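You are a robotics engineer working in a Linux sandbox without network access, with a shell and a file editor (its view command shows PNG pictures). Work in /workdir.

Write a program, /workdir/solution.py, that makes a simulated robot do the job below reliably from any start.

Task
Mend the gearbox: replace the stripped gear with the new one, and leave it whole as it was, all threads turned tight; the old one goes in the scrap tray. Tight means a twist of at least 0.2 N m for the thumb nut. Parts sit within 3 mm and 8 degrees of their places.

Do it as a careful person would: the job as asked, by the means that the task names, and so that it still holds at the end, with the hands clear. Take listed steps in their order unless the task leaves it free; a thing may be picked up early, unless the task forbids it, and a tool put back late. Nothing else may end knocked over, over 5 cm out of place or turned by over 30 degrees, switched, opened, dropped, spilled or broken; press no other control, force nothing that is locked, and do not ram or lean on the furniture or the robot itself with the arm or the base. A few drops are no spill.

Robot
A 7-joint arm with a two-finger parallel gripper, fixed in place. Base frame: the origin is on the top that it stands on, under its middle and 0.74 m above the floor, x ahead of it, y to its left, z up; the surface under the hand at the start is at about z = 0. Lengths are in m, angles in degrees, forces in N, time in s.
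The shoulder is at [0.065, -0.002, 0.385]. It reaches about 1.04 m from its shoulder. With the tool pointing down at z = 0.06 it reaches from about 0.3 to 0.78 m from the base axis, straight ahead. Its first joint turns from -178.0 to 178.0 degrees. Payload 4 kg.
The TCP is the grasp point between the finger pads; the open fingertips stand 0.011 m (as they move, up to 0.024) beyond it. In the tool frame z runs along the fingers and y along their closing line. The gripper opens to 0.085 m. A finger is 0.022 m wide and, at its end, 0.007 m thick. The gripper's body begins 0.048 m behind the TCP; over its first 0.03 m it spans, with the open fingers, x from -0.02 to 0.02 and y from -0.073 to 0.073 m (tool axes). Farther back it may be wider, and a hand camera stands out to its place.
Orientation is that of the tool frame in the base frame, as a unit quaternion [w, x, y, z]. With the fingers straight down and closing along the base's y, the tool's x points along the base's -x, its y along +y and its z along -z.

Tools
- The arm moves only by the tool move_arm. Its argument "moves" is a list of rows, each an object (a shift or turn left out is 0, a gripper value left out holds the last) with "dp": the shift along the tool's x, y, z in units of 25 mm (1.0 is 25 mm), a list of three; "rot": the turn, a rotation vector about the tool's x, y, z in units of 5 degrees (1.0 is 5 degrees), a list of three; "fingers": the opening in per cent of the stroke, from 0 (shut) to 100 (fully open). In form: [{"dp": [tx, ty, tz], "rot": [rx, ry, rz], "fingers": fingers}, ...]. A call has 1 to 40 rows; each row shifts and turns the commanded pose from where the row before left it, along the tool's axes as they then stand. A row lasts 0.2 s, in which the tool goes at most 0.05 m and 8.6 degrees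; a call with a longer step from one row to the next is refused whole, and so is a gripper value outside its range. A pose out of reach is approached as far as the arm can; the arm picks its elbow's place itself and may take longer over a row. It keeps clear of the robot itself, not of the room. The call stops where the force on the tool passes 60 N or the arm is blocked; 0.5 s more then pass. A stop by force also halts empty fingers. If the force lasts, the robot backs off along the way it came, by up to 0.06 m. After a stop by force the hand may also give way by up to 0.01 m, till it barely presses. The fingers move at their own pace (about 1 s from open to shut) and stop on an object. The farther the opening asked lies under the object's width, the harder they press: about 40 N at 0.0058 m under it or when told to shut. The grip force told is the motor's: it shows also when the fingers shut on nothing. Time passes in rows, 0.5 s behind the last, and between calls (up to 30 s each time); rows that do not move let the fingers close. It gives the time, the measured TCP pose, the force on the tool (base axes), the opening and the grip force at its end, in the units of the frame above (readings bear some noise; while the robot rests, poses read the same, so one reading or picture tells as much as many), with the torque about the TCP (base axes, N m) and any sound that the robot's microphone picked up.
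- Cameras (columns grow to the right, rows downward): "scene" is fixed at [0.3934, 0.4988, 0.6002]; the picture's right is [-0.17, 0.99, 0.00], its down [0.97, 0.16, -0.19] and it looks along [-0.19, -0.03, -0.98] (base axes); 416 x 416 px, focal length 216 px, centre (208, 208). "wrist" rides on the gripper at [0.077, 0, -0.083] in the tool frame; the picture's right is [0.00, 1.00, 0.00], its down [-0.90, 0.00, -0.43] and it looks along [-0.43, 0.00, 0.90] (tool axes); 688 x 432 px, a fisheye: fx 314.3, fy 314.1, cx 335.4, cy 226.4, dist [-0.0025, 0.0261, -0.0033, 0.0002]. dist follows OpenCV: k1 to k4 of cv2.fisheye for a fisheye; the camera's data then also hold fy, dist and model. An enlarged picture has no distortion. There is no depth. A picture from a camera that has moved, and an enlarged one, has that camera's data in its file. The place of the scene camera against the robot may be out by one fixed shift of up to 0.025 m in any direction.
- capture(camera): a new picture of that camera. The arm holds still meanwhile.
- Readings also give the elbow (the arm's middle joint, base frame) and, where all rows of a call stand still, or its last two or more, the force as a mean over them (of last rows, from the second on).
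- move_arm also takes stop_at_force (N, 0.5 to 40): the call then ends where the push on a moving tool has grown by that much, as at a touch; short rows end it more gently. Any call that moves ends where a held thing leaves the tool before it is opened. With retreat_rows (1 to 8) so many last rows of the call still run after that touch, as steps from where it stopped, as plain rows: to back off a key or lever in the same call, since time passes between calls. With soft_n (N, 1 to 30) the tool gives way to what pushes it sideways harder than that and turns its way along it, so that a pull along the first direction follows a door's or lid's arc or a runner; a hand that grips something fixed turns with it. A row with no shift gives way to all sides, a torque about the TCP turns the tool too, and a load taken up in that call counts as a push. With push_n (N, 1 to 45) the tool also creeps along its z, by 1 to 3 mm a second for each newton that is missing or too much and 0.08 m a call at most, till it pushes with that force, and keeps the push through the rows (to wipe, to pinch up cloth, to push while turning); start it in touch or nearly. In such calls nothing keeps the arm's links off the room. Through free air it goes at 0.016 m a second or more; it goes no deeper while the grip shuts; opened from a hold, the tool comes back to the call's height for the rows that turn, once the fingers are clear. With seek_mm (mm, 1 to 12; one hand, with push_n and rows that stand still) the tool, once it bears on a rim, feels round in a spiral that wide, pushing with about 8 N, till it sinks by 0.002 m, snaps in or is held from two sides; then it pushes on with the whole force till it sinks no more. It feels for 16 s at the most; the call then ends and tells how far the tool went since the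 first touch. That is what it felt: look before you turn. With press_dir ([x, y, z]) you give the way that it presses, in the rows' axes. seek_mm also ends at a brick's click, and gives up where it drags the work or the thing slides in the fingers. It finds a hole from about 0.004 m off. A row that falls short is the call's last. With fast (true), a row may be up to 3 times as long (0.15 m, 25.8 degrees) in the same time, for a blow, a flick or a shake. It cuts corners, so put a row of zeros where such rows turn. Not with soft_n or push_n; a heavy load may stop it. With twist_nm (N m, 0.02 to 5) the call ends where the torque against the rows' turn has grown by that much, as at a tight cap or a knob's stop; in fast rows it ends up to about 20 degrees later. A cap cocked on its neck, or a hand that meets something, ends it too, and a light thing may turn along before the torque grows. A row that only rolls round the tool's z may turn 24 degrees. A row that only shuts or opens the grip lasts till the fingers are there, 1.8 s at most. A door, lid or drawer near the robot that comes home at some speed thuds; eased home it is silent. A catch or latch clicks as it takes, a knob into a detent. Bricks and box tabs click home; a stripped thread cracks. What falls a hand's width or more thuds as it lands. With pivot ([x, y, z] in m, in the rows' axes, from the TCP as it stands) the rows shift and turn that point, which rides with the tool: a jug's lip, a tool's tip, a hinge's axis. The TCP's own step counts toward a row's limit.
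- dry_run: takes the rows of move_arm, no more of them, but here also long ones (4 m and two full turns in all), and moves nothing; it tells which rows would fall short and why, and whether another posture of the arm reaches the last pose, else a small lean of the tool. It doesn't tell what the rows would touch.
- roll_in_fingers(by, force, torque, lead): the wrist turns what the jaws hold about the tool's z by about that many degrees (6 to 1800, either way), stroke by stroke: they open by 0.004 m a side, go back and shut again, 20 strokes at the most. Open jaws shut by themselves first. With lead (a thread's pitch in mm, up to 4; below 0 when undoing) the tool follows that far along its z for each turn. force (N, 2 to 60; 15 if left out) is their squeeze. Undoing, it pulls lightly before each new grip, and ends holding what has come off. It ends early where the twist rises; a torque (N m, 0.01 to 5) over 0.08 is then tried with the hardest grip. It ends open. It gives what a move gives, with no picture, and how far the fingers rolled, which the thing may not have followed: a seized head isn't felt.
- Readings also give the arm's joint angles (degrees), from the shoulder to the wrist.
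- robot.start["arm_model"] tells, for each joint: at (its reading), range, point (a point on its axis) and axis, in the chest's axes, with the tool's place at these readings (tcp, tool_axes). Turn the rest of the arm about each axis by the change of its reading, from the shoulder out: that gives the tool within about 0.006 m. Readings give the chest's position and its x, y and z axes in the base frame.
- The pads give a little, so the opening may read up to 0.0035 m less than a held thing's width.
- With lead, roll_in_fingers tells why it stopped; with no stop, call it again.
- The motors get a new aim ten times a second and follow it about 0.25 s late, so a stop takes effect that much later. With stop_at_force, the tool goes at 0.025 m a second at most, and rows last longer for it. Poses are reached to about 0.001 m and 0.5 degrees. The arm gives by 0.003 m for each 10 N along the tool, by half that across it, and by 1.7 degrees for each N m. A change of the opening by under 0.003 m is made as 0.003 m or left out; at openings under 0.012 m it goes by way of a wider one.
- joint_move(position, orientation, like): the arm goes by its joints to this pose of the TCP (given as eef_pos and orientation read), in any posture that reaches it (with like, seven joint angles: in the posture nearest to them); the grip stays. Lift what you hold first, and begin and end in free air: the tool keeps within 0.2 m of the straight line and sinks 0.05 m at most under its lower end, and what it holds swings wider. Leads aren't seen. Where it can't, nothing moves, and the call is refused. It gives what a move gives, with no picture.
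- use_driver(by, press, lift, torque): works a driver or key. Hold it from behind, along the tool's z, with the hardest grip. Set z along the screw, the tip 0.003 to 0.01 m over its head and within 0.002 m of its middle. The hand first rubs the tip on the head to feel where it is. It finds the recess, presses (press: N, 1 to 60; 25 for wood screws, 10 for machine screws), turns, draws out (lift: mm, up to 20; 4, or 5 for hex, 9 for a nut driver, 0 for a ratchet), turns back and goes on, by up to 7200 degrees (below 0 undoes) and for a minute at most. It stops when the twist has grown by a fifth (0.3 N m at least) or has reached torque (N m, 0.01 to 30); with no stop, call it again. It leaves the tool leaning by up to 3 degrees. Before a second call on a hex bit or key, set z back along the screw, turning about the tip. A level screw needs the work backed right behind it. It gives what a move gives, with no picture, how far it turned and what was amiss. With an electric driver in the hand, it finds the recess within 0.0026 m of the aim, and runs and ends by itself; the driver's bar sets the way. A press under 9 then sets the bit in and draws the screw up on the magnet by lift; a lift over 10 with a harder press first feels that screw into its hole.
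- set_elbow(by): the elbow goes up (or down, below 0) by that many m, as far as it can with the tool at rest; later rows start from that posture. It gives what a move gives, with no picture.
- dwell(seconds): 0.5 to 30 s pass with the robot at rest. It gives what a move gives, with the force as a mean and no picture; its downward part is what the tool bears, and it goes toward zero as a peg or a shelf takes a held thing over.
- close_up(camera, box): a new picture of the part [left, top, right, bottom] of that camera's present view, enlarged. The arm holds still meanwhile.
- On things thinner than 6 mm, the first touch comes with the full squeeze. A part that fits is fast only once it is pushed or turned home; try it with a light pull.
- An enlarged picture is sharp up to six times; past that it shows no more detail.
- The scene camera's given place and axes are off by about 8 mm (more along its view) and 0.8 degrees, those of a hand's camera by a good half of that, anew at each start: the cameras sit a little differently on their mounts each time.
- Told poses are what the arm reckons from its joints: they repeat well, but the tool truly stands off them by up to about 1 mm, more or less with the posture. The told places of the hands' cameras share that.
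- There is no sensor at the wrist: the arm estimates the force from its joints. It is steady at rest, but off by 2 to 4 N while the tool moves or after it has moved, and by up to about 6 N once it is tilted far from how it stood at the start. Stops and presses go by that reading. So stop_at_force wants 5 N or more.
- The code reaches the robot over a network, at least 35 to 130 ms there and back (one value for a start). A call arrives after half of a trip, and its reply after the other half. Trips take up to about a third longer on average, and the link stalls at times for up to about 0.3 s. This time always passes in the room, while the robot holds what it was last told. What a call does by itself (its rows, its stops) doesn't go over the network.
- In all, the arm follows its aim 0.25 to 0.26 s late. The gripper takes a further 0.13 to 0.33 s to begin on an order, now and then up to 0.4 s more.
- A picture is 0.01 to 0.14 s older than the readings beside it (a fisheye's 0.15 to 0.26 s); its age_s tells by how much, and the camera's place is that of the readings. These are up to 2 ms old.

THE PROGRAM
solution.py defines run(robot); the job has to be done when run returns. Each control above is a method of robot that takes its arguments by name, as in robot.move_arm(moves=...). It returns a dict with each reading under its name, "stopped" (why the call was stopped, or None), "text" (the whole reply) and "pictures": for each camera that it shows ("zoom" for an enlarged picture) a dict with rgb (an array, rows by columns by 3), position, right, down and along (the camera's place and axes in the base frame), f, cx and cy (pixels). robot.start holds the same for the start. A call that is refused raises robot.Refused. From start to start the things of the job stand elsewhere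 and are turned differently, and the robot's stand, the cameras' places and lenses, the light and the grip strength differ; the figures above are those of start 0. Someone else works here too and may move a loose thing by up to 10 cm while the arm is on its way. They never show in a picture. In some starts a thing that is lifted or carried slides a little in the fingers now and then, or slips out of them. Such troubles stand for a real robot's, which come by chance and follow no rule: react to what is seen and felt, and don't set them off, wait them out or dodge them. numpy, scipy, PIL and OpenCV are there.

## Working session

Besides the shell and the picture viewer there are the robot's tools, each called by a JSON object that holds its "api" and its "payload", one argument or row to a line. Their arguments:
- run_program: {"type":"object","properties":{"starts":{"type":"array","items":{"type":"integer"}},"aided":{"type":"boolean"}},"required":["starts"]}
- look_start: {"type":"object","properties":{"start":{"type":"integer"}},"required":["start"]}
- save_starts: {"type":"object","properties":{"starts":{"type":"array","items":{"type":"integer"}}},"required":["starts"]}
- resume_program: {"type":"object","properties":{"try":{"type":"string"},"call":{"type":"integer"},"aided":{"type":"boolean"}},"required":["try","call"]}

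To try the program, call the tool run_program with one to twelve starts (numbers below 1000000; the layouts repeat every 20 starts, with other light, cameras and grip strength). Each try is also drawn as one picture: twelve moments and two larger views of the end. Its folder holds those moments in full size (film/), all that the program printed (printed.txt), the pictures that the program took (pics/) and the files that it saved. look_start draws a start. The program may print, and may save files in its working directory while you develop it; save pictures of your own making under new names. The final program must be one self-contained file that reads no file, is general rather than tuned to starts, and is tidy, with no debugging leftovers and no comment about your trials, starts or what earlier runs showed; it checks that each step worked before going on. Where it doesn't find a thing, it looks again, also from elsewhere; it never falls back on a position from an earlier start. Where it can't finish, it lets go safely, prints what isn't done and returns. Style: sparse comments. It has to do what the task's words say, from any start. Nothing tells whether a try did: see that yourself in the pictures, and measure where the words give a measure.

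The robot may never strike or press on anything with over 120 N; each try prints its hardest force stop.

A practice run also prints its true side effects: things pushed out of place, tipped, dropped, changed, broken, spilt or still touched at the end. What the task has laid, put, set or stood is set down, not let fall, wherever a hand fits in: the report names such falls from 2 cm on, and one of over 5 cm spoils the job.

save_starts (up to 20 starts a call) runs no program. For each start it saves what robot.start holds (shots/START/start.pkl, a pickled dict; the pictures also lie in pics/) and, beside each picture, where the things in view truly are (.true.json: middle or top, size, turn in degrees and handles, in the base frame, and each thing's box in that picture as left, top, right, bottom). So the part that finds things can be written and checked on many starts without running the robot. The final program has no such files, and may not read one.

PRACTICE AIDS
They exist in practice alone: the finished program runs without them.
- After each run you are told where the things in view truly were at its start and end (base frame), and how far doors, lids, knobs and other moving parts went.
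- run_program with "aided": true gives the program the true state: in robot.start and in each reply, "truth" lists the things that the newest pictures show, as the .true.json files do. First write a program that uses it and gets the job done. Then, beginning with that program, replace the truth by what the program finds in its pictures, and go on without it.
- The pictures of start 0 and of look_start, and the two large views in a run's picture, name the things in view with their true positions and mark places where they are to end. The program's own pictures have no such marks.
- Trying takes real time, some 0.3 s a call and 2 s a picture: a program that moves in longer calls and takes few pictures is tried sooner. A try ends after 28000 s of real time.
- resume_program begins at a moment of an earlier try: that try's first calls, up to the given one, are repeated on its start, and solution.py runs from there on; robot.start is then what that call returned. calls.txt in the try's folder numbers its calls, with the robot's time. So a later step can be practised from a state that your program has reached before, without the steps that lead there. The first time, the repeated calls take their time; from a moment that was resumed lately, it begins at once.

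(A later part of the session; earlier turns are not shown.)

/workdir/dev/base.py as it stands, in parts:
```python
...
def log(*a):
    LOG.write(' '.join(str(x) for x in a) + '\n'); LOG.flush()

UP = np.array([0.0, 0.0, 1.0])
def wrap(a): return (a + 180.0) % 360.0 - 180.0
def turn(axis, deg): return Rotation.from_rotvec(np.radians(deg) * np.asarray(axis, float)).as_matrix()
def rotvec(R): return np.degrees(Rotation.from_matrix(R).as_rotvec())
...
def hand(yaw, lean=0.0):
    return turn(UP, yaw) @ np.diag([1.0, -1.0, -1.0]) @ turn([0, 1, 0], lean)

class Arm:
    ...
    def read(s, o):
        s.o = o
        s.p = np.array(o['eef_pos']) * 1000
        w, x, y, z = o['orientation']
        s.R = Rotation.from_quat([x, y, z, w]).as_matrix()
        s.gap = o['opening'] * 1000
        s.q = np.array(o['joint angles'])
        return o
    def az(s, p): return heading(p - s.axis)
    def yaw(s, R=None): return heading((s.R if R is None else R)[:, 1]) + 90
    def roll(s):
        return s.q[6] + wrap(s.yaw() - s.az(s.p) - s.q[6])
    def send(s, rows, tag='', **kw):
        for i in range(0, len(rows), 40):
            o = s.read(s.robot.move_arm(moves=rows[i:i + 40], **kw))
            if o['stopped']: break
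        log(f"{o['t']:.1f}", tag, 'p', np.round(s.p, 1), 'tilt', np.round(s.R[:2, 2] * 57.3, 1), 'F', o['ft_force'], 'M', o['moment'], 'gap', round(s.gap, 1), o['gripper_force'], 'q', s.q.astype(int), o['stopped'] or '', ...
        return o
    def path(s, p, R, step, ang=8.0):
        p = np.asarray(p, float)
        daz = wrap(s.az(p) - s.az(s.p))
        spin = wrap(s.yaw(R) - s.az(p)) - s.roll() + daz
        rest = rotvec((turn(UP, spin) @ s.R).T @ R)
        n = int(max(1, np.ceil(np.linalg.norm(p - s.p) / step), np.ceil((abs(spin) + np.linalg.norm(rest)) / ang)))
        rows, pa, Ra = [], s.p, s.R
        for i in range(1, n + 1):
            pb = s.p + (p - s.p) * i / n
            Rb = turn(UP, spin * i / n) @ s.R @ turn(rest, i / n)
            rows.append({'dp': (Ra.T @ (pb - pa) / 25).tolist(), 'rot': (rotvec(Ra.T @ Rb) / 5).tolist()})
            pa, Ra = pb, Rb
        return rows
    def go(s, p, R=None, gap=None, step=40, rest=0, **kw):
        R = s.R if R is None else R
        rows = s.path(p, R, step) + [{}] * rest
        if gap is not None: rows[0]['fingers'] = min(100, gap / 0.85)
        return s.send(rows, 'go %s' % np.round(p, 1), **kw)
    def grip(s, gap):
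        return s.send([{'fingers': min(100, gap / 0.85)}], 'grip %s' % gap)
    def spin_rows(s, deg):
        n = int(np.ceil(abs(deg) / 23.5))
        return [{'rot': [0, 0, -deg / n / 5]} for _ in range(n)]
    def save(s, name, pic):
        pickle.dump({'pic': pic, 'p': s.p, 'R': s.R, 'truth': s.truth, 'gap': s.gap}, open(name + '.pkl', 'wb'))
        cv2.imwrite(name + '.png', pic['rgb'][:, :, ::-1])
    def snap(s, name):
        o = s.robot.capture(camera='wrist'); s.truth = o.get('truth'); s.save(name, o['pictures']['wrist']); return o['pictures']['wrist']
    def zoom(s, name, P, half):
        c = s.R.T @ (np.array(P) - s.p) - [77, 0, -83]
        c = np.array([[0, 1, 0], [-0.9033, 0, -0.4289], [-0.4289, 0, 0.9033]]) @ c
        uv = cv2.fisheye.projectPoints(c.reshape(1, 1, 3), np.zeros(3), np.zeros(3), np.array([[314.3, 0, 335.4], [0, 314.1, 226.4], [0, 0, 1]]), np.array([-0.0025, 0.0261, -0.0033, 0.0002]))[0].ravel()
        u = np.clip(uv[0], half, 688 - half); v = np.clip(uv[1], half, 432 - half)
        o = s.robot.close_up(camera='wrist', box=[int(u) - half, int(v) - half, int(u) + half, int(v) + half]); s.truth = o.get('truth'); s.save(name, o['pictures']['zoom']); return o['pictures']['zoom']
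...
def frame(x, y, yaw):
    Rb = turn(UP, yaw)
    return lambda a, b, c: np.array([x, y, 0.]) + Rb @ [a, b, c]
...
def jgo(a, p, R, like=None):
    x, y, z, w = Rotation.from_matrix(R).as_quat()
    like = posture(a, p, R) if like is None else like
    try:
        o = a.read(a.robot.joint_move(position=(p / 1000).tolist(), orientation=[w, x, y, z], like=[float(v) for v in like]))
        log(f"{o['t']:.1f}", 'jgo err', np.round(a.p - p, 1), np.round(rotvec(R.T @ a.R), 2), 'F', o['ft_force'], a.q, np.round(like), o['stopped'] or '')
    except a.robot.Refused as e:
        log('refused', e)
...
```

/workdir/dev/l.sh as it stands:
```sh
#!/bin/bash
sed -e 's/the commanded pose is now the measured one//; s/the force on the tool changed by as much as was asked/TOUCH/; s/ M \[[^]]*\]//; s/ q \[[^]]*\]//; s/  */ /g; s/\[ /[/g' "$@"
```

```bash
cd /workdir
python3 - <<'EOF'
s=open('/workdir/dev/base.py').read()
s=s.replace("""        s.q = np.array(o['joint angles'])
        return o""","""        s.q = np.array(o['joint angles'])
        s.cp, s.cR = s.p, s.R
        return o""")
s=s.replace("""        rest = rotvec((turn(UP, spin) @ s.R).T @ R)
        n = int(max(1, np.ceil(np.linalg.norm(p - s.p) / step), np.ceil((abs(spin) + np.linalg.norm(rest)) / ang)))
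        rows, pa, Ra = [], s.p, s.R
        for i in range(1, n + 1):
            pb = s.p + (p - s.p) * i / n
            Rb = turn(UP, spin * i / n) @ s.R @ turn(rest, i / n)""","""        rest = rotvec((turn(UP, spin) @ s.cR).T @ R)
        n = int(max(1, np.ceil(np.linalg.norm(p - s.cp) / step), np.ceil((abs(spin) + np.linalg.norm(rest)) / ang)))
        rows, pa, Ra = [], s.cp, s.cR
        for i in range(1, n + 1):
            pb = s.cp + (p - s.cp) * i / n
            Rb = turn(UP, spin * i / n) @ s.cR @ turn(rest, i / n)""")
s=s.replace("""        return s.send(rows, 'go %s' % np.round(p, 1), **kw)""","""        o = s.send(rows, 'go %s' % np.round(p, 1), **kw)
        if not o['stopped'] and np.linalg.norm(s.p - p) < 2 and 'push_n' not in kw and 'soft_n' not in kw:
            s.cp = p + 0.4 * (s.p - p); s.cR = R @ turn(rotvec(R.T @ s.R), 0.4)
        return o""")
s=s.replace("""        return s.send([{'fingers': min(100, gap / 0.85)}], 'grip %s' % gap)""","""        cp, cR = s.cp, s.cR
        o = s.send([{'fingers': min(100, gap / 0.85)}], 'grip %s' % gap)
        if not o['stopped']: s.cp, s.cR = cp, cR
        return o""")
s=s.replace("""        pickle.dump({'pic': pic, 'p': s.p, 'R': s.R, 'truth': s.truth, 'gap': s.gap}, open(name + '.pkl', 'wb'))
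        cv2.imwrite(name + '.png', pic['rgb'][:, :, ::-1])""","""        s.n = getattr(s, 'n', 0) + 1; name = '%02d_%s' % (s.n, name)
        pickle.dump({'pic': pic, 'p': s.p, 'R': s.R, 'truth': s.truth, 'gap': s.gap}, open(name + '.pkl', 'wb'))""")
open('/workdir/dev/base.py','w').write(s)
EOF
cat > dev/e8.py <<'EOF'
# name: (shaft x, foot z, TCP above foot, grip width, height)
PART = {'thumb nut': (0, 89, 27.5, 26.8, 17), 'bearing bridge': (0, 85, 27, 28, 15), 'encoder disc': (40, 70, 29, 18, 14), 'blue gear': (40, 52, 33.5, 22, 18),
        'black gear': (0, 43, 52, 16, 41), 'stripped gear': (-40, 34, 59, 16, 50), 'new gear': (-40, 34, 59, 16, 50)}
class Lost(Exception): pass
def true(a, name, near):
    T = [t for t in a.o['truth'] if t['name'] == name]
    if not T: return None, None
    t = min(T, key=lambda t: np.linalg.norm(np.array(t.get('centre', t.get('top'))) * 1000 - near))
    return np.array(t.get('centre', t.get('top'))) * 1000, t
def held(a, name, tag):
    c, t = true(a, name, a.p)
    log('HELD', tag, name, None if c is None else (np.round(a.R.T @ (c - a.p) - [0, 0, PART[name][2] - PART[name][4] / 2], 1), t['tilt']), round(a.gap, 1))
    if a.gap < PART[name][3] - 4:
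        a.go(a.p + [0, 0, 60], gap=85, rest=2); a.snap('lost'); a.read(a.robot.dwell(seconds=1)); log('LOST', true(a, name, a.p)); raise Lost()
    return c
def park(a, name, P, R, z=0):
    g = PART[name][2] + z
    a.go([P[0], P[1], a.cp[2]], R, step=25); held(a, name, 'carried')
    a.go(P + [0, 0, g + 12], R, step=25)
    a.go(P + [0, 0, g - 4], R, step=3, stop_at_force=6); held(a, name, 'down')
    a.grip(PART[name][3] + 22)
    a.go(P + [0, 0, 140], R)
def pick(a, name, P, R):
    g = PART[name][2]; tag = name.split()[0]
    for k in range(3):
        a.go([P[0], P[1], max(a.cp[2], 140)], R, gap=PART[name][3] + 26)
        a.go(P + [0, 0, g + 45], R, rest=2)
        a.zoom(tag + '_table', P + a.R @ [25 if tag == 'bearing' else 0, 0, 0] + [0, 0, PART[name][4] / 2], 170 if tag == 'bearing' else 90)
        c, t = true(a, name, P)
        if c is None: a.snap('again'); a.read(a.robot.dwell(seconds=0.5)); c, t = true(a, name, P)
        c[2] = 0; d = np.linalg.norm(c - P); P = c
        if d < 8: break
        log('MOVED', name, d, t)
    if tag == 'bearing': R = hand(a.yaw(R) + (t['yaw'] - a.yaw(R) + 90) % 180 - 90)
    a.go(P + [0, 0, g], R, step=10, stop_at_force=10)
    log('ATPICK', np.round(true(a, name, P)[0] - P))
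    a.grip(0)
    a.go(P + [0, 0, g + 112], R, step=15); held(a, name, 'lifted')
def insert(a, name, P, R, top, bias):
    _, zf, g, w, h = PART[name]; tag = name.split()[0]
    a.go(P + [0, 0, g + 112], R, step=25)
    a.go(P + [0, 0, g + top + 10], R, step=25, rest=2)
    if tag == 'bearing': a.zoom(tag + '_hand', a.p + a.R @ [50, 0, 22], 150)
    else: a.zoom(tag + '_hand', a.p + a.R @ [0, 0, g - h / 2 - 3], 70 if tag == 'thumb' else 100)
    c = held(a, name, 'over')
    Q = P + (a.p - c) * [1, 1, 0] * (np.linalg.norm((a.p - c)[:2]) > 1.5) + R @ bias
    g = a.p[2] - c[2] + h / 2
    end = 95 if tag == 'thumb' else zf
    a.go(Q + [0, 0, g + top + 3], R)
    a.go(Q + [0, 0, g + end - 3], R, step=4, stop_at_force=8)
    if a.p[2] - g > end + 2:
        log('STUCK', name, a.p[2] - g)
        a.send([{}] * 3, 'seek', push_n=8, seek_mm=4)
        log('   ', a.o['text'].split('chest axes')[1][50:].replace('\n', '; '))
        a.go(a.p * [1, 1, 0] + [0, 0, g + end - 3], R, step=4, stop_at_force=10)
    log('SEAT', name, round(a.p[2] - g - end, 1), np.round(a.p - P, 1)[:2])
def unscrew(a, P):
    az = a.az(P); R = hand(az - 140); P = P + [0, 0, 116.5]
    a.go(P + [0, 0, 35], R, gap=38)
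    a.go(P, R, rest=1)
    for k in range(12):
        a.send([{'fingers': 0}] + a.spin_rows(290) + [{'dp': [0, 0, -0.8 / 25]}], 'turn %d' % k)
        if k >= 6:
            z = a.p[2]
            a.send([{'dp': [0, 0, -1.5 / 25]}] * 2 + [{}] * 2, 'pull')
            if a.p[2] - z > 2 and abs(a.o['ft_force'][2]) < 5: break
            a.send([{'dp': [0, 0, 3 / 25]}], 'back')
        a.send([{'fingers': 34 / 0.85}] + a.spin_rows(-290), 'return')
    a.go(a.p + [0, 0, 18], step=4); held(a, 'thumb nut', 'lifted')
def screw(a, P):
    for k in range(11):
        o = a.send([{'fingers': 0}, {'dp': [0, 0, 0.8 / 25]}] + a.spin_rows(-290), 'in %d' % k, twist_nm=0.4 if k < 6 else 0.22)
        log('NUT', true(a, 'thumb nut', P)[1])
        if o['stopped'] and k >= 6: break
        a.grip(34); a.send(a.spin_rows(140 - a.roll()), 'return')
    o = a.read(a.robot.roll_in_fingers(by=360, force=15, torque=0.38, lead=1.0)); log('TIGHT', o['t'], true(a, 'thumb nut', P)[1], o['text'].split('chest axes')[1][50:].replace('\n', '; '))
    a.go(a.p + [0, 0, 40], gap=40)
def run(robot):
    try: job(robot)
    except Lost: pass
def job(robot):
    a = Arm(robot); a.truth = robot.start['truth']
    b = [t for t in robot.start['truth'] if t['name'] == 'bearing bridge'][0]
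    N, _ = true(a, 'new gear', a.p); N[2] = 0
    T, _ = true(a, 'scrap', a.p); T[2] = 0
    Y = b['yaw']; L = frame(b['centre'][0] * 1000, b['centre'][1] * 1000, Y)
    az = a.az(L(0, 0, 0)); W = Y if abs(wrap(Y - az)) < 90 else Y + 180; R = hand(W)
    a.go(a.p, hand(a.az(a.p), 10), rest=2); a.snap('search')
    C = L(0, 0, 0)
    a.go(C + R @ [-50, 0, -370], hand(W, 10), rest=2); a.snap('survey')
    a.zoom('surveyz', L(0, -60, 0), 215)
    for i, (off, r, z, lean) in enumerate(((-40, 0, 170, 0), (0, 110, 190, 0), (0, -110, 190, 0), (-20, 0, 170, 25), (40, 0, 200, -10))):
        a.go(C + R @ [off, 0, -z], hand(W + r, lean), rest=2)
        a.zoom('cal%d' % i, L(0, 0, 95), 200)
    n = turn(UP, Y).T @ (N - C); out = 1 if W == Y else -1
    spots = [(x * out, -115) for x in (0, -70, 70, -140, 140, 205)]
    spots = [s for s in spots if np.hypot(s[0] - n[0], s[1] - n[1]) > 70] + [(140 * out, -190), (-140 * out, -190)]
    S = {nm: L(*s, 0) for nm, s in zip(('blue gear', 'encoder disc', 'black gear', 'n0', 'n1'), spots)}; S['bearing bridge'] = L(0, -192, 0)
    for k, x in (('n0', -86), ('n1', 86)):
        unscrew(a, L(x, 0, 0)); park(a, 'thumb nut', S[k], R)
    jgo(a, L(0, -80, 190), R)
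    for nm in ('bearing bridge', 'encoder disc', 'blue gear', 'black gear', 'stripped gear'):
        x, zf, g, w, h = PART[nm]
        a.go(L(x, 0, 140), R, gap=w + 20, rest=2)
        if nm in ('encoder disc', 'stripped gear'): a.zoom('box_' + nm.split()[0], L(0, 0, 80), 200)
        a.go(L(x, 0, zf + g), R, step=15, rest=1); a.grip(0)
        a.go(L(x, 0, g + 112), R, step=8); held(a, nm, 'lifted')
        if nm == 'stripped gear':
            a.go(T + [0, 0, g + 112], R, step=25, rest=2); a.snap('tray')
            c, _ = true(a, 'scrap', T); c[2] = 0; log('TRAY', c - T)
            park(a, nm, c, R, 4)
        else: park(a, nm, S[nm], R)
    a.go(C + R @ [-50, 0, -370], hand(W, 10), gap=85, rest=2); a.snap('survey2')
    c, _ = true(a, 'new gear', N)
    if c is not None: c[2] = 0; log('NEW', c - N); N = c
    r = np.linalg.norm(N - a.axis)
    if r > 690:
        lean = np.degrees(np.arcsin((r - 675) / 330)); RN = hand(a.az(N), lean); G = np.array([0, 0, 42]) - 15 * RN[:, 2]
        a.go(N + G - 60 * RN[:, 2] + [0, 0, 60], RN, gap=45)
        for k in range(3):
            a.go(N + G - 45 * RN[:, 2], RN, rest=2); a.zoom('new_far', N + [0, 0, 25], 90)
            c, _ = true(a, 'new gear', N); c[2] = 0; d = np.linalg.norm(c - N); N = c
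            if d < 8: break
            log('MOVED new', d)
        a.go(N + G, RN, step=10, stop_at_force=10); a.grip(0); a.go(N + G + [0, 0, 40], RN, step=10); held(a, 'new gear', 'far')
        N = L(190 * out, -30, 0); RN = hand(W, lean); G = np.array([0, 0, 42]) - 15 * RN[:, 2]
        a.go(N + G + [0, 0, 40], RN, step=25); a.go(N + G - [0, 0, 4], RN, step=4, stop_at_force=6); held(a, 'new gear', 'far down'); a.grip(45); a.go(N + [0, 0, 140], RN)
    S['new gear'] = N
    for i, nm in enumerate(('new gear', 'black gear', 'blue gear', 'encoder disc', 'bearing bridge')):
        RP = R if nm != 'new gear' or abs(n[1]) > 130 or abs(n[0]) > 150 else hand(Y + np.sign(n[1]) * 90)
        pick(a, nm, S[nm], RP)
        bias = np.array([2.5, 0, 0]) * (int(abs(n[0])) % 8 == i)
        log('BIAS', bias)
        insert(a, nm, L(PART[nm][0], 0, 0), R, 101 if i == 4 else 90, bias)
        a.grip(PART[nm][3] + 18); a.go(a.p * [1, 1, 0] + [0, 0, 145], R)
    for k, x in (('n0', -86), ('n1', 86)):
        pick(a, 'thumb nut', S[k], R)
        insert(a, 'thumb nut', L(x, 0, 0), hand(a.az(L(x, 0, 0)) + 140), 101, np.zeros(3))
        screw(a, L(x, 0, 97))
    a.go(C + R @ [-20, 0, -190], R, gap=85, rest=2); a.zoom('end', L(0, 0, 95), 200)
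EOF
cat dev/base.py dev/e8.py > solution.py
```

```text
(no output)
```

{"api": "run_program", "payload": {
  "starts": [0,4,6,7,9,10,12,13,15,16],
  "aided": true
}}

```text
start 0: the program ran to its end; ended at 669 s after 258 calls; force stops 0; side effects: none; picture: runs/009_start0/film.png
truly, at the start (base frame, m): new gear middle [0.114, 0.255, 0.025], turned 3.0 degrees; black gear middle [0.301, 0.335, 0.064], turned -135.0 degrees; blue gear middle [0.273, 0.307, 0.061], turned -132.0 degrees; encoder disc middle [0.273, 0.307, 0.077], turned -135.0 degrees; bearing bridge middle [0.301, 0.335, 0.093], turned -135.0 degrees; thumb nut middle [0.362, 0.396, 0.097], turned -135.0 degrees; thumb nut middle [0.24, 0.274, 0.097], turned -135.0 degrees; stripped gear middle [0.33, 0.363, 0.059], turned -135.0 degrees; scrap top [0.528, 0.491, 0.004], turned -135.0 degrees; scrap tray middle [0.528, 0.491, 0.014], turned -135.0 degrees
truly, at the end (base frame, m): new gear middle [0.329, 0.363, 0.059], turned 3.0 degrees; black gear middle [0.301, 0.335, 0.064], turned -135.0 degrees; blue gear middle [0.273, 0.307, 0.061], turned -132.0 degrees; encoder disc middle [0.273, 0.307, 0.077], turned -135.0 degrees; bearing bridge middle [0.301, 0.336, 0.092], turned -135.0 degrees; thumb nut middle [0.362, 0.396, 0.097], turned -12.0 degrees; thumb nut middle [0.24, 0.274, 0.097], turned -14.0 degrees; stripped gear middle [0.529, 0.493, 0.029], turned -131.0 degrees; scrap top [0.528, 0.491, 0.004], turned -135.0 degrees; leaflet middle [0.552, 0.123, 0.133], turned -137.0 degrees; scrap tray middle [0.528, 0.491, 0.014], turned -135.0 degrees

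start 4: the program ran to its end; ended at 119 s after 40 calls; force stops 0; side effects: none; picture: runs/009_start4/film.png
truly, at the start (base frame, m): new gear middle [0.218, -0.799, 0.025], turned -171.0 degrees; black gear middle [0.126, -0.5, 0.064], turned -90.0 degrees; blue gear middle [0.126, -0.54, 0.061], turned -87.0 degrees; encoder disc middle [0.126, -0.54, 0.077], turned -90.0 degrees; bearing bridge middle [0.126, -0.5, 0.093], turned -90.0 degrees; thumb nut middle [0.126, -0.414, 0.097], turned -90.0 degrees; thumb nut middle [0.126, -0.586, 0.097], turned -90.0 degrees; stripped gear middle [0.126, -0.46, 0.059], turned -90.0 degrees; scrap top [0.176, -0.23, 0.004], turned -90.0 degrees
truly, at the end (base frame, m): new gear middle [0.218, -0.799, 0.025], turned -171.0 degrees; black gear middle [0.126, -0.5, 0.064], turned -90.0 degrees; blue gear middle [0.126, -0.54, 0.061], turned -87.0 degrees; encoder disc middle [0.126, -0.54, 0.077], turned -90.0 degrees; bearing bridge middle [0.126, -0.5, 0.093], turned -90.0 degrees; thumb nut middle [0.07, -0.338, 0.009], turned -38.0 degrees; thumb nut middle [0.126, -0.586, 0.097], turned -90.0 degrees; stripped gear middle [0.126, -0.46, 0.059], turned -90.0 degrees; scrap top [0.176, -0.23, 0.004], turned -90.0 degrees; scrap tray middle [0.176, -0.23, 0.014], turned -90.0 degrees; leaflet middle [0.398, -0.416, 0.133], turned -104.0 degrees

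start 6: the program ran to its end; ended at 380 s after 172 calls; force stops 0; side effects: none; picture: runs/009_start6/film.png
truly, at the start (base frame, m): new gear middle [0.448, -0.165, 0.025], turned 138.0 degrees; black gear middle [0.45, -0.076, 0.064], turned -180.0 degrees; blue gear middle [0.41, -0.076, 0.061], turned -177.0 degrees; encoder disc middle [0.41, -0.076, 0.077], turned -180.0 degrees; bearing bridge middle [0.45, -0.076, 0.093], turned 180.0 degrees; thumb nut middle [0.536, -0.076, 0.097], turned 180.0 degrees; thumb nut middle [0.364, -0.076, 0.097], turned 180.0 degrees; stripped gear middle [0.49, -0.076, 0.059], turned -180.0 degrees; scrap top [0.72, -0.126, 0.004], turned -180.0 degrees; leaflet middle [0.369, -0.388, 0.133], turned 175.0 degrees
truly, at the end (base frame, m): new gear middle [0.49, -0.076, 0.059], turned -133.0 degrees; black gear middle [0.45, -0.076, 0.064], turned 180.0 degrees; blue gear middle [0.41, -0.076, 0.061], turned -177.0 degrees; encoder disc middle [0.393, 0.009, 0.007], turned 173.0 degrees; bearing bridge middle [0.451, 0.115, 0.008], turned 180.0 degrees; thumb nut middle [0.311, 0.039, 0.009], turned -161.0 degrees; thumb nut middle [0.591, 0.039, 0.009], turned -156.0 degrees; stripped gear middle [0.721, -0.127, 0.029], turned -180.0 degrees; scrap top [0.72, -0.126, 0.004], turned 180.0 degrees; leaflet middle [0.369, -0.388, 0.133], turned 175.0 degrees; scrap tray middle [0.72, -0.126, 0.014], turned 180.0 degrees

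start 7: the program ran to its end; ended at 366 s after 157 calls; force stops 0; side effects: none; picture: runs/009_start7/film.png
truly, at the start (base frame, m): new gear middle [0.048, -0.632, 0.025], turned 72.0 degrees; black gear middle [0.126, -0.5, 0.064], turned -90.0 degrees; blue gear middle [0.126, -0.54, 0.061], turned -87.0 degrees; encoder disc middle [0.126, -0.54, 0.077], turned -90.0 degrees; bearing bridge middle [0.126, -0.5, 0.093], turned -90.0 degrees; thumb nut middle [0.126, -0.414, 0.097], turned -90.0 degrees; thumb nut middle [0.126, -0.586, 0.097], turned -90.0 degrees; stripped gear middle [0.126, -0.46, 0.059], turned -90.0 degrees; scrap top [0.223, -0.494, 0.004], turned -94.0 degrees
truly, at the end (base frame, m): new gear middle [0.126, -0.46, 0.059], turned 162.0 degrees; black gear middle [0.126, -0.5, 0.064], turned -91.0 degrees; blue gear middle [0.027, -0.504, 0.009], turned -82.0 degrees; encoder disc middle [0.011, -0.431, 0.007], turned -90.0 degrees; bearing bridge middle [-0.067, -0.5, 0.008], turned -90.0 degrees; thumb nut middle [0.011, -0.36, 0.009], turned -87.0 degrees; thumb nut middle [0.01, -0.707, 0.009], turned -84.0 degrees; stripped gear middle [0.223, -0.494, 0.029], turned -90.0 degrees; scrap top [0.223, -0.494, 0.004], turned -94.0 degrees; scrap tray middle [0.223, -0.494, 0.014], turned -94.0 degrees; leaflet middle [0.437, -0.472, 0.133], turned -85.0 degrees

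start 9: the program ran to its end; ended at 701 s after 268 calls; force stops 0; side effects: none; picture: runs/009_start9/film.png
truly, at the start (base frame, m): new gear middle [0.071, -0.716, 0.025], turned 70.0 degrees; black gear middle [0.126, -0.5, 0.064], turned -90.0 degrees; blue gear middle [0.126, -0.54, 0.061], turned -87.0 degrees; encoder disc middle [0.126, -0.54, 0.077], turned -90.0 degrees; bearing bridge middle [0.126, -0.5, 0.093], turned -90.0 degrees; thumb nut middle [0.126, -0.414, 0.097], turned -90.0 degrees; thumb nut middle [0.126, -0.586, 0.097], turned -90.0 degrees; stripped gear middle [0.126, -0.46, 0.059], turned -90.0 degrees; scrap top [0.176, -0.23, 0.004], turned -90.0 degrees
truly, at the end (base frame, m): new gear middle [0.126, -0.46, 0.059], turned 70.0 degrees; black gear middle [0.126, -0.5, 0.064], turned -90.0 degrees; blue gear middle [0.126, -0.54, 0.061], turned -87.0 degrees; encoder disc middle [0.126, -0.54, 0.077], turned -90.0 degrees; bearing bridge middle [0.126, -0.5, 0.092], turned -90.0 degrees; thumb nut middle [0.126, -0.414, 0.097], turned 35.0 degrees; thumb nut middle [0.126, -0.586, 0.097], turned 31.0 degrees; stripped gear middle [0.176, -0.229, 0.029], turned -90.0 degrees; scrap top [0.176, -0.23, 0.004], turned -90.0 degrees; scrap tray middle [0.176, -0.23, 0.014], turned -90.0 degrees; leaflet middle [0.421, -0.398, 0.133], turned -95.0 degrees

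start 10: the program ran to its end; ended at 674 s after 259 calls; force stops 0; side effects: none; picture: runs/009_start10/film.png
truly, at the start (base frame, m): new gear middle [0.39, -0.18, 0.025], turned 59.0 degrees; black gear middle [0.45, -0.076, 0.064], turned -180.0 degrees; blue gear middle [0.41, -0.076, 0.061], turned -177.0 degrees; encoder disc middle [0.41, -0.076, 0.077], turned -180.0 degrees; bearing bridge middle [0.45, -0.076, 0.093], turned 180.0 degrees; thumb nut middle [0.536, -0.076, 0.097], turned 180.0 degrees; thumb nut middle [0.364, -0.076, 0.097], turned 180.0 degrees; stripped gear middle [0.49, -0.076, 0.059], turned -180.0 degrees; scrap top [0.72, -0.126, 0.004], turned -180.0 degrees
truly, at the end (base frame, m): new gear middle [0.49, -0.076, 0.059], turned 149.0 degrees; black gear middle [0.45, -0.076, 0.064], turned 180.0 degrees; blue gear middle [0.41, -0.076, 0.061], turned -177.0 degrees; encoder disc middle [0.41, -0.076, 0.077], turned -179.0 degrees; bearing bridge middle [0.45, -0.076, 0.092], turned -180.0 degrees; thumb nut middle [0.536, -0.076, 0.097], turned -57.0 degrees; thumb nut middle [0.364, -0.076, 0.097], turned -60.0 degrees; stripped gear middle [0.721, -0.126, 0.029], turned 180.0 degrees; scrap top [0.72, -0.126, 0.004], turned 180.0 degrees; leaflet middle [0.489, -0.345, 0.133], turned -179.0 degrees; scrap tray middle [0.72, -0.126, 0.014], turned 180.0 degrees

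start 12: the program ran to its end; ended at 692 s after 268 calls; force stops 0; side effects: none; picture: runs/009_start12/film.png
truly, at the start (base frame, m): new gear middle [0.049, -0.804, 0.025], turned -124.0 degrees; black gear middle [0.026, -0.5, 0.064], turned -90.0 degrees; blue gear middle [0.026, -0.54, 0.061], turned -87.0 degrees; encoder disc middle [0.026, -0.54, 0.077], turned -90.0 degrees; bearing bridge middle [0.026, -0.5, 0.093], turned -90.0 degrees; thumb nut middle [0.026, -0.414, 0.097], turned -90.0 degrees; thumb nut middle [0.026, -0.586, 0.097], turned -90.0 degrees; stripped gear middle [0.026, -0.46, 0.059], turned -90.0 degrees; scrap top [0.076, -0.23, 0.004], turned -90.0 degrees
truly, at the end (base frame, m): new gear middle [0.026, -0.46, 0.059], turned -123.0 degrees; black gear middle [0.026, -0.5, 0.064], turned -90.0 degrees; blue gear middle [0.026, -0.54, 0.061], turned -87.0 degrees; encoder disc middle [0.026, -0.54, 0.077], turned -90.0 degrees; bearing bridge middle [0.026, -0.501, 0.092], turned -90.0 degrees; thumb nut middle [0.026, -0.414, 0.097], turned 29.0 degrees; thumb nut middle [0.026, -0.586, 0.097], turned 32.0 degrees; stripped gear middle [0.072, -0.232, 0.029], turned -89.0 degrees; scrap top [0.076, -0.23, 0.004], turned -90.0 degrees; leaflet middle [0.278, -0.394, 0.133], turned -81.0 degrees; scrap tray middle [0.076, -0.23, 0.014], turned -90.0 degrees

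start 13: the program ran to its end; ended at 414 s after 198 calls; force stops 0; side effects: none; picture: runs/009_start13/film.png
truly, at the start (base frame, m): new gear middle [0.31, 0.394, 0.025], turned -154.0 degrees; black gear middle [0.372, 0.264, 0.064], turned -135.0 degrees; blue gear middle [0.344, 0.236, 0.061], turned -132.0 degrees; encoder disc middle [0.344, 0.236, 0.077], turned -135.0 degrees; bearing bridge middle [0.372, 0.264, 0.093], turned -135.0 degrees; thumb nut middle [0.433, 0.325, 0.097], turned -135.0 degrees; thumb nut middle [0.311, 0.204, 0.097], turned -135.0 degrees; stripped gear middle [0.4, 0.293, 0.059], turned -135.0 degrees; scrap top [0.598, 0.42, 0.004], turned -135.0 degrees; leaflet middle [0.561, 0.078, 0.133], turned -128.0 degrees; notebook middle [0.298, -0.269, 0.007], turned -49.0 degrees
truly, at the end (base frame, m): new gear middle [0.4, 0.293, 0.059], turned -154.0 degrees; black gear middle [0.372, 0.264, 0.064], turned -135.0 degrees; blue gear middle [0.344, 0.236, 0.061], turned -132.0 degrees; encoder disc middle [0.343, 0.236, 0.077], turned -143.0 degrees; bearing bridge middle [0.372, 0.264, 0.093], turned -135.0 degrees; thumb nut middle [0.528, 0.482, 0.009], turned -120.0 degrees; thumb nut middle [0.336, 0.497, 0.009], turned -118.0 degrees; stripped gear middle [0.583, 0.44, 0.029], turned -135.0 degrees; scrap top [0.583, 0.44, 0.004], turned -135.0 degrees; scrap tray middle [0.583, 0.44, 0.014], turned -135.0 degrees; leaflet middle [0.561, 0.078, 0.133], turned -128.0 degrees

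start 15: the program ran to its end; ended at 132 s after 36 calls; force stops 0; side effects: none; picture: runs/009_start15/film.png
truly, at the start (base frame, m): new gear middle [0.228, 0.179, 0.025], turned 130.0 degrees; black gear middle [0.301, 0.335, 0.064], turned -135.0 degrees; blue gear middle [0.273, 0.307, 0.061], turned -132.0 degrees; encoder disc middle [0.273, 0.307, 0.077], turned -135.0 degrees; bearing bridge middle [0.301, 0.335, 0.093], turned -135.0 degrees; thumb nut middle [0.362, 0.396, 0.097], turned -135.0 degrees; thumb nut middle [0.24, 0.274, 0.097], turned -135.0 degrees; stripped gear middle [0.33, 0.363, 0.059], turned -135.0 degrees; scrap top [0.528, 0.491, 0.004], turned -135.0 degrees; leaflet middle [0.506, 0.224, 0.133], turned -134.0 degrees
truly, at the end (base frame, m): new gear middle [0.228, 0.179, 0.025], turned 130.0 degrees; black gear middle [0.301, 0.335, 0.064], turned -135.0 degrees; blue gear middle [0.273, 0.307, 0.061], turned -132.0 degrees; encoder disc middle [0.273, 0.307, 0.077], turned -135.0 degrees; bearing bridge middle [0.301, 0.335, 0.093], turned -135.0 degrees; thumb nut middle [0.362, 0.396, 0.097], turned -135.0 degrees; thumb nut middle [0.24, 0.274, 0.097], turned -135.0 degrees; stripped gear middle [0.33, 0.363, 0.059], turned -135.0 degrees; scrap top [0.528, 0.491, 0.004], turned -135.0 degrees; leaflet middle [0.506, 0.224, 0.133], turned -134.0 degrees; scrap tray middle [0.528, 0.491, 0.014], turned -135.0 degrees

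start 16: the program ran to its end; ended at 120 s after 40 calls; force stops 0; side effects: none; picture: runs/009_start16/film.png
truly, at the start (base frame, m): new gear middle [0.039, -0.545, 0.025], turned -143.0 degrees; black gear middle [0.126, -0.5, 0.064], turned -90.0 degrees; blue gear middle [0.126, -0.54, 0.061], turned -87.0 degrees; encoder disc middle [0.126, -0.54, 0.077], turned -90.0 degrees; bearing bridge middle [0.126, -0.5, 0.093], turned -90.0 degrees; thumb nut middle [0.126, -0.414, 0.097], turned -90.0 degrees; thumb nut middle [0.126, -0.586, 0.097], turned -90.0 degrees; stripped gear middle [0.126, -0.46, 0.059], turned -90.0 degrees; scrap top [0.176, -0.23, 0.004], turned -90.0 degrees; leaflet middle [0.416, -0.385, 0.133], turned -101.0 degrees; scrap tray middle [0.176, -0.23, 0.014], turned -90.0 degrees
truly, at the end (base frame, m): new gear middle [0.039, -0.545, 0.025], turned -143.0 degrees; black gear middle [0.126, -0.5, 0.064], turned -90.0 degrees; blue gear middle [0.126, -0.54, 0.061], turned -87.0 degrees; encoder disc middle [0.126, -0.54, 0.077], turned -90.0 degrees; bearing bridge middle [0.126, -0.5, 0.093], turned -90.0 degrees; thumb nut middle [0.089, -0.625, 0.009], turned -58.0 degrees; thumb nut middle [0.126, -0.586, 0.097], turned -90.0 degrees; stripped gear middle [0.126, -0.46, 0.059], turned -90.0 degrees; scrap top [0.176, -0.23, 0.004], turned -90.0 degrees
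```

```bash
cd /workdir
for s in 4 6 7 13 15 16; do echo == $s; dev/l.sh runs/009_start$s/log.txt | grep -B6 LOST | cut -c1-190 | sed 's/tilt \[[^]]*\]//'; done; echo; grep -h "MOVED\|STUCK\|TRAY\|NEW" runs/009_start*/log.txt | grep -v "\[ *-\?[01]\. \+-\?[01]\. \+-\?0\.\]" | cut -c1-150
```

```text
== 4
110.3 pull p [125.6 -415. 125.7]  F [-0.7, 0.5, 0.2] gap 26.6 39.9 
111.9 go [125.6 -415. 143.7] p [125.3 -414.1 143.6]  F [1.2, -0.6, 0.0] gap 26.6 39.5 
HELD lifted thumb nut (array([1.2, 0.2, -0.4]), 0) 26.6
115.7 go [11. -360. 143.7] p [35.4 -370.5 143.9]  F [1.5, 0.2, 2.0] gap 0.0 29.9 stopped in row 16: the held thing left the tool; ['heard: thud', 'stopped in row 16: the held
HELD carried thumb nut (array([-8.8, -47.2, 115.7]), 180) 0.0
117.1 go [35.4 -370.5 203.9] p [35.3 -370.6 204.4]  F [0.3, 0.4, -0.2] gap 79.2 0.0 
LOST (array([70., -338., 9.]), {'name': 'thumb nut', 'centre': [0.07, -0.338, 0.009], 'size': [0.027, 0.027, 0.017], 'yaw': -38.0, 'tilt': 180, 'foot_top_z': [0.0, 0.017]})
== 6
HELD lifted encoder disc (array([0.5, 0.6, -0.7]), 0) 17.9
BIAS [0. 0. 0.]
375.1 go [410. -76. 141.] p [399. -33.8 140.3]  F [-0.6, -0.9, -0.8] gap 0.0 27.6 stopped in row 4: the held thing left the tool; ['heard: thud', 'stopped in row 4: the held th
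376.7 go [410. -76. 129.] p [410. -76.4 129.8]  F [0.2, -1.3, -0.2] gap 0.0 27.0 
HELD over encoder disc (array([-16.5, -85.4, 100.9]), 0) 0.0
378.1 go [410. -76.4 189.8] p [410.1 -75.8 190. ]  F [0.4, 0.1, 0.6] gap 76.4 0.0 
LOST (array([393., 9., 7.]), {'name': 'encoder disc', 'centre': [0.393, 0.009, 0.007], 'size': [0.052, 0.052, 0.014], 'yaw': 173.0, 'tilt': 0, 'foot_top_z': [0.0, 0.014]})
== 7
HELD lifted blue gear (array([0.2, 0.7, 0.1]), 0) 22.1
BIAS [0. 0. 0.]
360.9 go [126. -540. 145.5] p [71.2 -521.7 145.6]  F [0.3, -0.4, -0.4] gap 0.0 32.8 stopped in row 3: the held thing left the tool; ['heard: thud', 'stopped in row 3: the held
362.5 go [126. -540. 133.5] p [125.8 -539.8 133.5]  F [0.9, -0.1, 0.4] gap 0.0 32.2 
HELD over blue gear (array([-35.8, 98.4, 100.3]), 0) 0.0
363.9 go [125.8 -539.8 193.5] p [125.8 -539.7 193.2]  F [-0.7, -0.4, -0.3] gap 72.8 0.1 
LOST (array([27., -504., 9.]), {'name': 'blue gear', 'centre': [0.027, -0.504, 0.009], 'size': [0.054, 0.054, 0.018], 'yaw': -82.0, 'tilt': 0, 'foot_top_z': [0.0, 0.018]})
== 13
407.5 go [531. 479. 27.5] p [531.2 479.7 42.8]  F [2.7, -0.2, -2.1] gap 52.8 0.0 stopped in row 5: TOUCH; the commanded pose now lies on the row's line, as far along as the to
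ATPICK [0. 0. 9.]
409.2 grip 0 p [532.4 479.1 46.4]  F [1.6, -1.0, 2.0] gap 0.0 34.4 
411.2 go [531. 479. 139.5] p [531.1 477.6 139.3]  F [2.4, -1.9, -0.7] gap 0.0 34.5 
HELD lifted thumb nut (array([0.9, -4.5, 111.3]), 0) 0.0
412.7 go [531.1 477.6 199.3] p [530.6 476.8 199.4]  F [1.2, -0.8, -3.5] gap 84.7 0.1 
LOST (array([528., 482., 9.]), {'name': 'thumb nut', 'centre': [0.528, 0.482, 0.009], 'size': [0.027, 0.027, 0.017], 'yaw': -120.0, 'tilt': 0, 'foot_top_z': [0.0, 0.017]})
== 15
112.1 return p [342.1 375.5 185.8]  F [1.6, -0.3, -0.9] gap 33.9 0.1 
118.6 turn 6 p [343. 375.6 187.5]  F [0.9, -0.3, -1.6] gap 0.0 38.4 
120.0 pull p [342.7 375.5 190.4]  F [0.4, -0.9, -0.7] gap 0.0 38.2 
129.1 go [342.7 375.5 208.4] p [341.9 372.3 203.9]  F [1.0, -0.6, 0.2] gap 0.0 38.1 ['out of reach, approached as far as the arm can: row 1 (row 1: joint 6, 7 at its end (1 i
HELD lifted thumb nut (array([23.5, -34.8, 84.1]), 0) 0.0
130.6 go [341.9 372.3 263.9] p [342.2 370.8 264.6]  F [1.3, 0.1, 0.2] gap 80.8 0.0 
LOST (array([362., 396., 97.]), {'name': 'thumb nut', 'centre': [0.362, 0.396, 0.097], 'size': [0.027, 0.027, 0.017], 'yaw': -135.0, 'tilt': 0, 'foot_top_z': [0.089, 0.106]})
== 16
111.2 pull p [125.7 -413.8 126. ]  F [0.2, 0.2, 0.6] gap 26.9 37.8 
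112.7 go [125.7 -413.8 144. ] p [125.4 -414.7 144.3]  F [-1.0, 1.2, -1.1] gap 26.9 37.5 
HELD lifted thumb nut (array([-0.1, 0.6, 0.3]), 0) 26.9
117.0 go [11. -705. 144.1] p [18.9 -688.5 144.9]  F [-0.5, 0.2, 2.0] gap 0.0 24.2 stopped in row 19: the held thing left the tool; ['heard: thud', 'stopped in row 19: the held
HELD carried thumb nut (array([-46.2, -66.6, 112.9]), 72) 0.0
118.4 go [18.9 -688.5 204.9] p [18.8 -688.2 204.3]  F [-2.2, -0.1, 1.2] gap 80.7 0.0 
LOST (array([126., -586., 97.]), {'name': 'thumb nut', 'centre': [0.126, -0.586, 0.097], 'size': [0.027, 0.027, 0.017], 'yaw': -90.0, 'tilt': 0, 'foot_top_z': [0.089, 0.106]})

STUCK bearing bridge 100.9
STUCK encoder disc 87.60000000000002
STUCK new gear 88.6
STUCK new gear 88.6
MOVED thumb nut 95.03152135889259 {'name': 'thumb nut', 'centre': [0.53, 0.479, 0.009], 'size': [0.027, 0.027, 0.017], 'yaw': -119.0, 'tilt': 0, 'foot
STUCK black gear 88.29999999999998
STUCK new gear 86.70000000000002
```

```bash
cd /workdir
cat > dev/m.py <<'EOF'
#!/usr/bin/env python3
# montage: m.py cols size globs...   (pkl or png)
import sys,cv2,numpy as np,glob,pickle,re
def montage(ims,cols,sz,out='/workdir/v/m.png'):
    o=[]
    for n,i in ims:
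        k=sz/max(i.shape[:2]); i=cv2.resize(i,None,fx=k,fy=k,interpolation=cv2.INTER_AREA if k<1 else cv2.INTER_CUBIC)
        i=(255*(i/255.)**0.7).astype(np.uint8)
        cv2.putText(i,n,(4,14),0,0.45,(0,255,0),1); o.append(i[:,:sz])
    h=max(i.shape[0] for i in o)
    o=[np.pad(i,((0,h-i.shape[0]),(0,sz-i.shape[1]),(0,0))) for i in o]
    while len(o)%cols: o.append(np.zeros_like(o[0]))
    cv2.imwrite(out,np.vstack([np.hstack(o[j:j+cols]) for j in range(0,len(o),cols)]))
if __name__=='__main__':
    ims=[]
    for g in sys.argv[3:]:
        for f in sorted(glob.glob(g)):
            i=pickle.load(open(f,'rb'))['pic']['rgb'][:,:,::-1] if f.endswith('pkl') else cv2.imread(f)
            ims.append((re.sub(r'.*start','s',f)[:-4],i))
    montage(ims,int(sys.argv[1]),int(sys.argv[2]))
EOF
sed -e 's/ tilt \[[^]]*\]//; s/ M \[[^]]*\]//;s/  */ /g' runs/009_start15/log.txt | sed -n 8,15p | cut -c1-330; grep -A3 STUCK runs/009_start*/log.txt | dev/l.sh | grep -v " go " | cut -c10-260 | head -20; dev/m.py 4 420 'runs/009_start*/*_survey.pkl' 'runs/009_start4/*lost.pkl' 'runs/009_start13/*lost.pkl'
```

```text
32.8 go [361.8 395.8 151.5] p [341.6 375.2 181.3] F [1.2, -0.8, -1.3] gap 38.1 0.0 q [ 89 88 109 97 95 -115 -175] ['out of reach, approached as far as the arm can: row 8 (row 8: joint 7 at its end (1 is at the shoulder); short by 0.004 m and 7.0 degrees)']
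33.6 go [361.8 395.8 116.5] p [341.6 375.1 181.6] F [1.4, -0.7, -1.3] gap 38.1 0.1 q [ 89 88 109 97 95 -115 -175] ['out of reach, approached as far as the arm can: row 1 (row 1: joint 7 at its end (1 is at the shoulder); short by 0.006 m and 7.0 degrees)']
39.9 turn 0 p [341.4 375.2 181.7] F [0.9, -0.2, -0.6] gap 0.0 37.1 q [ 68 41 29 96 150 -54 80] 
46.4 return p [341.5 375.6 182.6] F [1.0, 0.1, -0.2] gap 33.9 0.0 q [ 89 87 108 97 95 -114 -175] 
52.9 turn 1 p [341.9 375.5 183.5] F [1.3, 0.0, -0.7] gap 0.0 38.5 q [ 71 42 34 96 146 -56 83] 
59.8 return p [341.5 375.9 183.7] F [1.7, -0.4, -0.7] gap 33.9 0.0 q [ 89 87 108 97 96 -114 -175] 
66.0 turn 2 p [341.7 375.6 184. ] F [0.8, -1.1, -0.4] gap 0.0 38.6 q [ 71 42 34 96 147 -55 82] 
73.1 return p [341.5 375.4 184.2] F [2.9, -0.5, -0.4] gap 33.9 0.1 q [ 89 87 108 97 96 -114 -175] 
start0/log.txt:STUCK bearing bridge 100.9
start0/log.txt-392.9 seek p [300.9 335.4 112. ] tilt [-0.1 -0.1] F [1.4, -0.7, 1.5] gap 28.0 39.9 stopped in row 3: it sank and bears again, or is held from two sides; ['the tool went since the first touch: [-0.0019, -0.0014, -0.016]', 'stopped in row
start0/log.txt- 0]]; stopped in row 3: it sank and bears again, or is held from two sides; 

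start10/log.txt:STUCK encoder disc 87.60000000000002
start10/log.txt-378.9 seek p [410. -75.7 98.9] tilt [1.3 -0. ] F [1.1, 1.1, 4.1] gap 18.0 36.9 stopped in row 3: it sank and bears again, or is held from two sides; ['the tool went since the first touch: [-0.0021, 0.0002, -0.0179]', 'stopped in row 3:
start10/log.txt- 0]]; stopped in row 3: it sank and bears again, or is held from two sides; 

start12/log.txt:STUCK new gear 88.6
start12/log.txt-345.4 seek p [26.3 -458.8 92.8] tilt [-0.2 -2.7] F [-2.6, 0.1, 1.5] gap 15.9 47.2 stopped in row 3: it sank and bears again, or is held from two sides; ['the tool went since the first touch: [0.0, 0.0032, -0.0533]', 'stopped in row 3: 
start12/log.txt- 0]]; stopped in row 3: it sank and bears again, or is held from two sides; 

start13/log.txt:STUCK new gear 88.6
start13/log.txt-324.2 seek p [399.3 291.8 92.7] tilt [1.5 1.9] F [1.4, -0.7, -2.0] gap 16.0 47.9 stopped in row 3: it sank and bears again, or is held from two sides; ['the tool went since the first touch: [-0.0022, -0.0016, -0.0531]', 'stopped in row
start13/log.txt- 0]]; stopped in row 3: it sank and bears again, or is held from two sides; 

start6/log.txt:STUCK black gear 88.29999999999998
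start6/log.txt-343.2 seek p [449.9 -75.2 103.6] tilt [1.1 -0.2] F [0.0, -1.4, 1.5] gap 16.0 48.5 stopped in row 3: it sank and bears again, or is held from two sides; ['the tool went since the first touch: [-0.0023, 0.0007, -0.0304]', 'stopped in row 
start6/log.txt- 0]]; stopped in row 3: it sank and bears again, or is held from two sides; 
```

View /workdir/v/m.png

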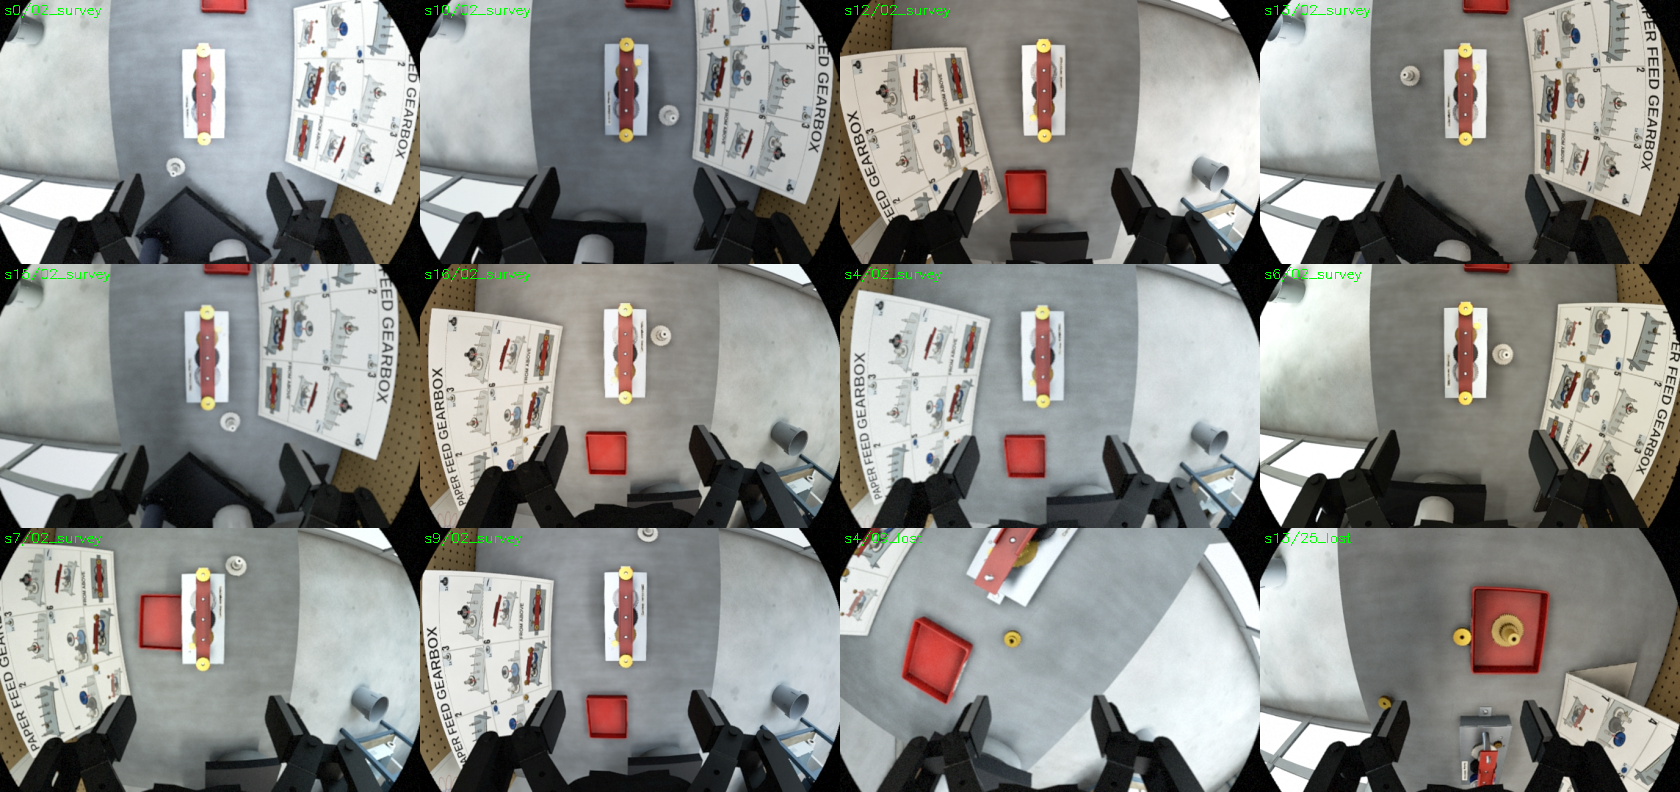

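```bash
cd /workdir
dev/m.py 4 420 'runs/009_start0/*_cal[0124].pkl' 'runs/009_start12/*_cal[01].pkl' 'runs/009_start12/*box_stripped.pkl'  'runs/009_start12/*thumb_table.pkl' 'runs/009_start12/*new_hand.pkl' 'runs/009_start12/*new_far.pkl' 'runs/009_start12/*bearing_table.pkl'
```

```text
(no output)
```

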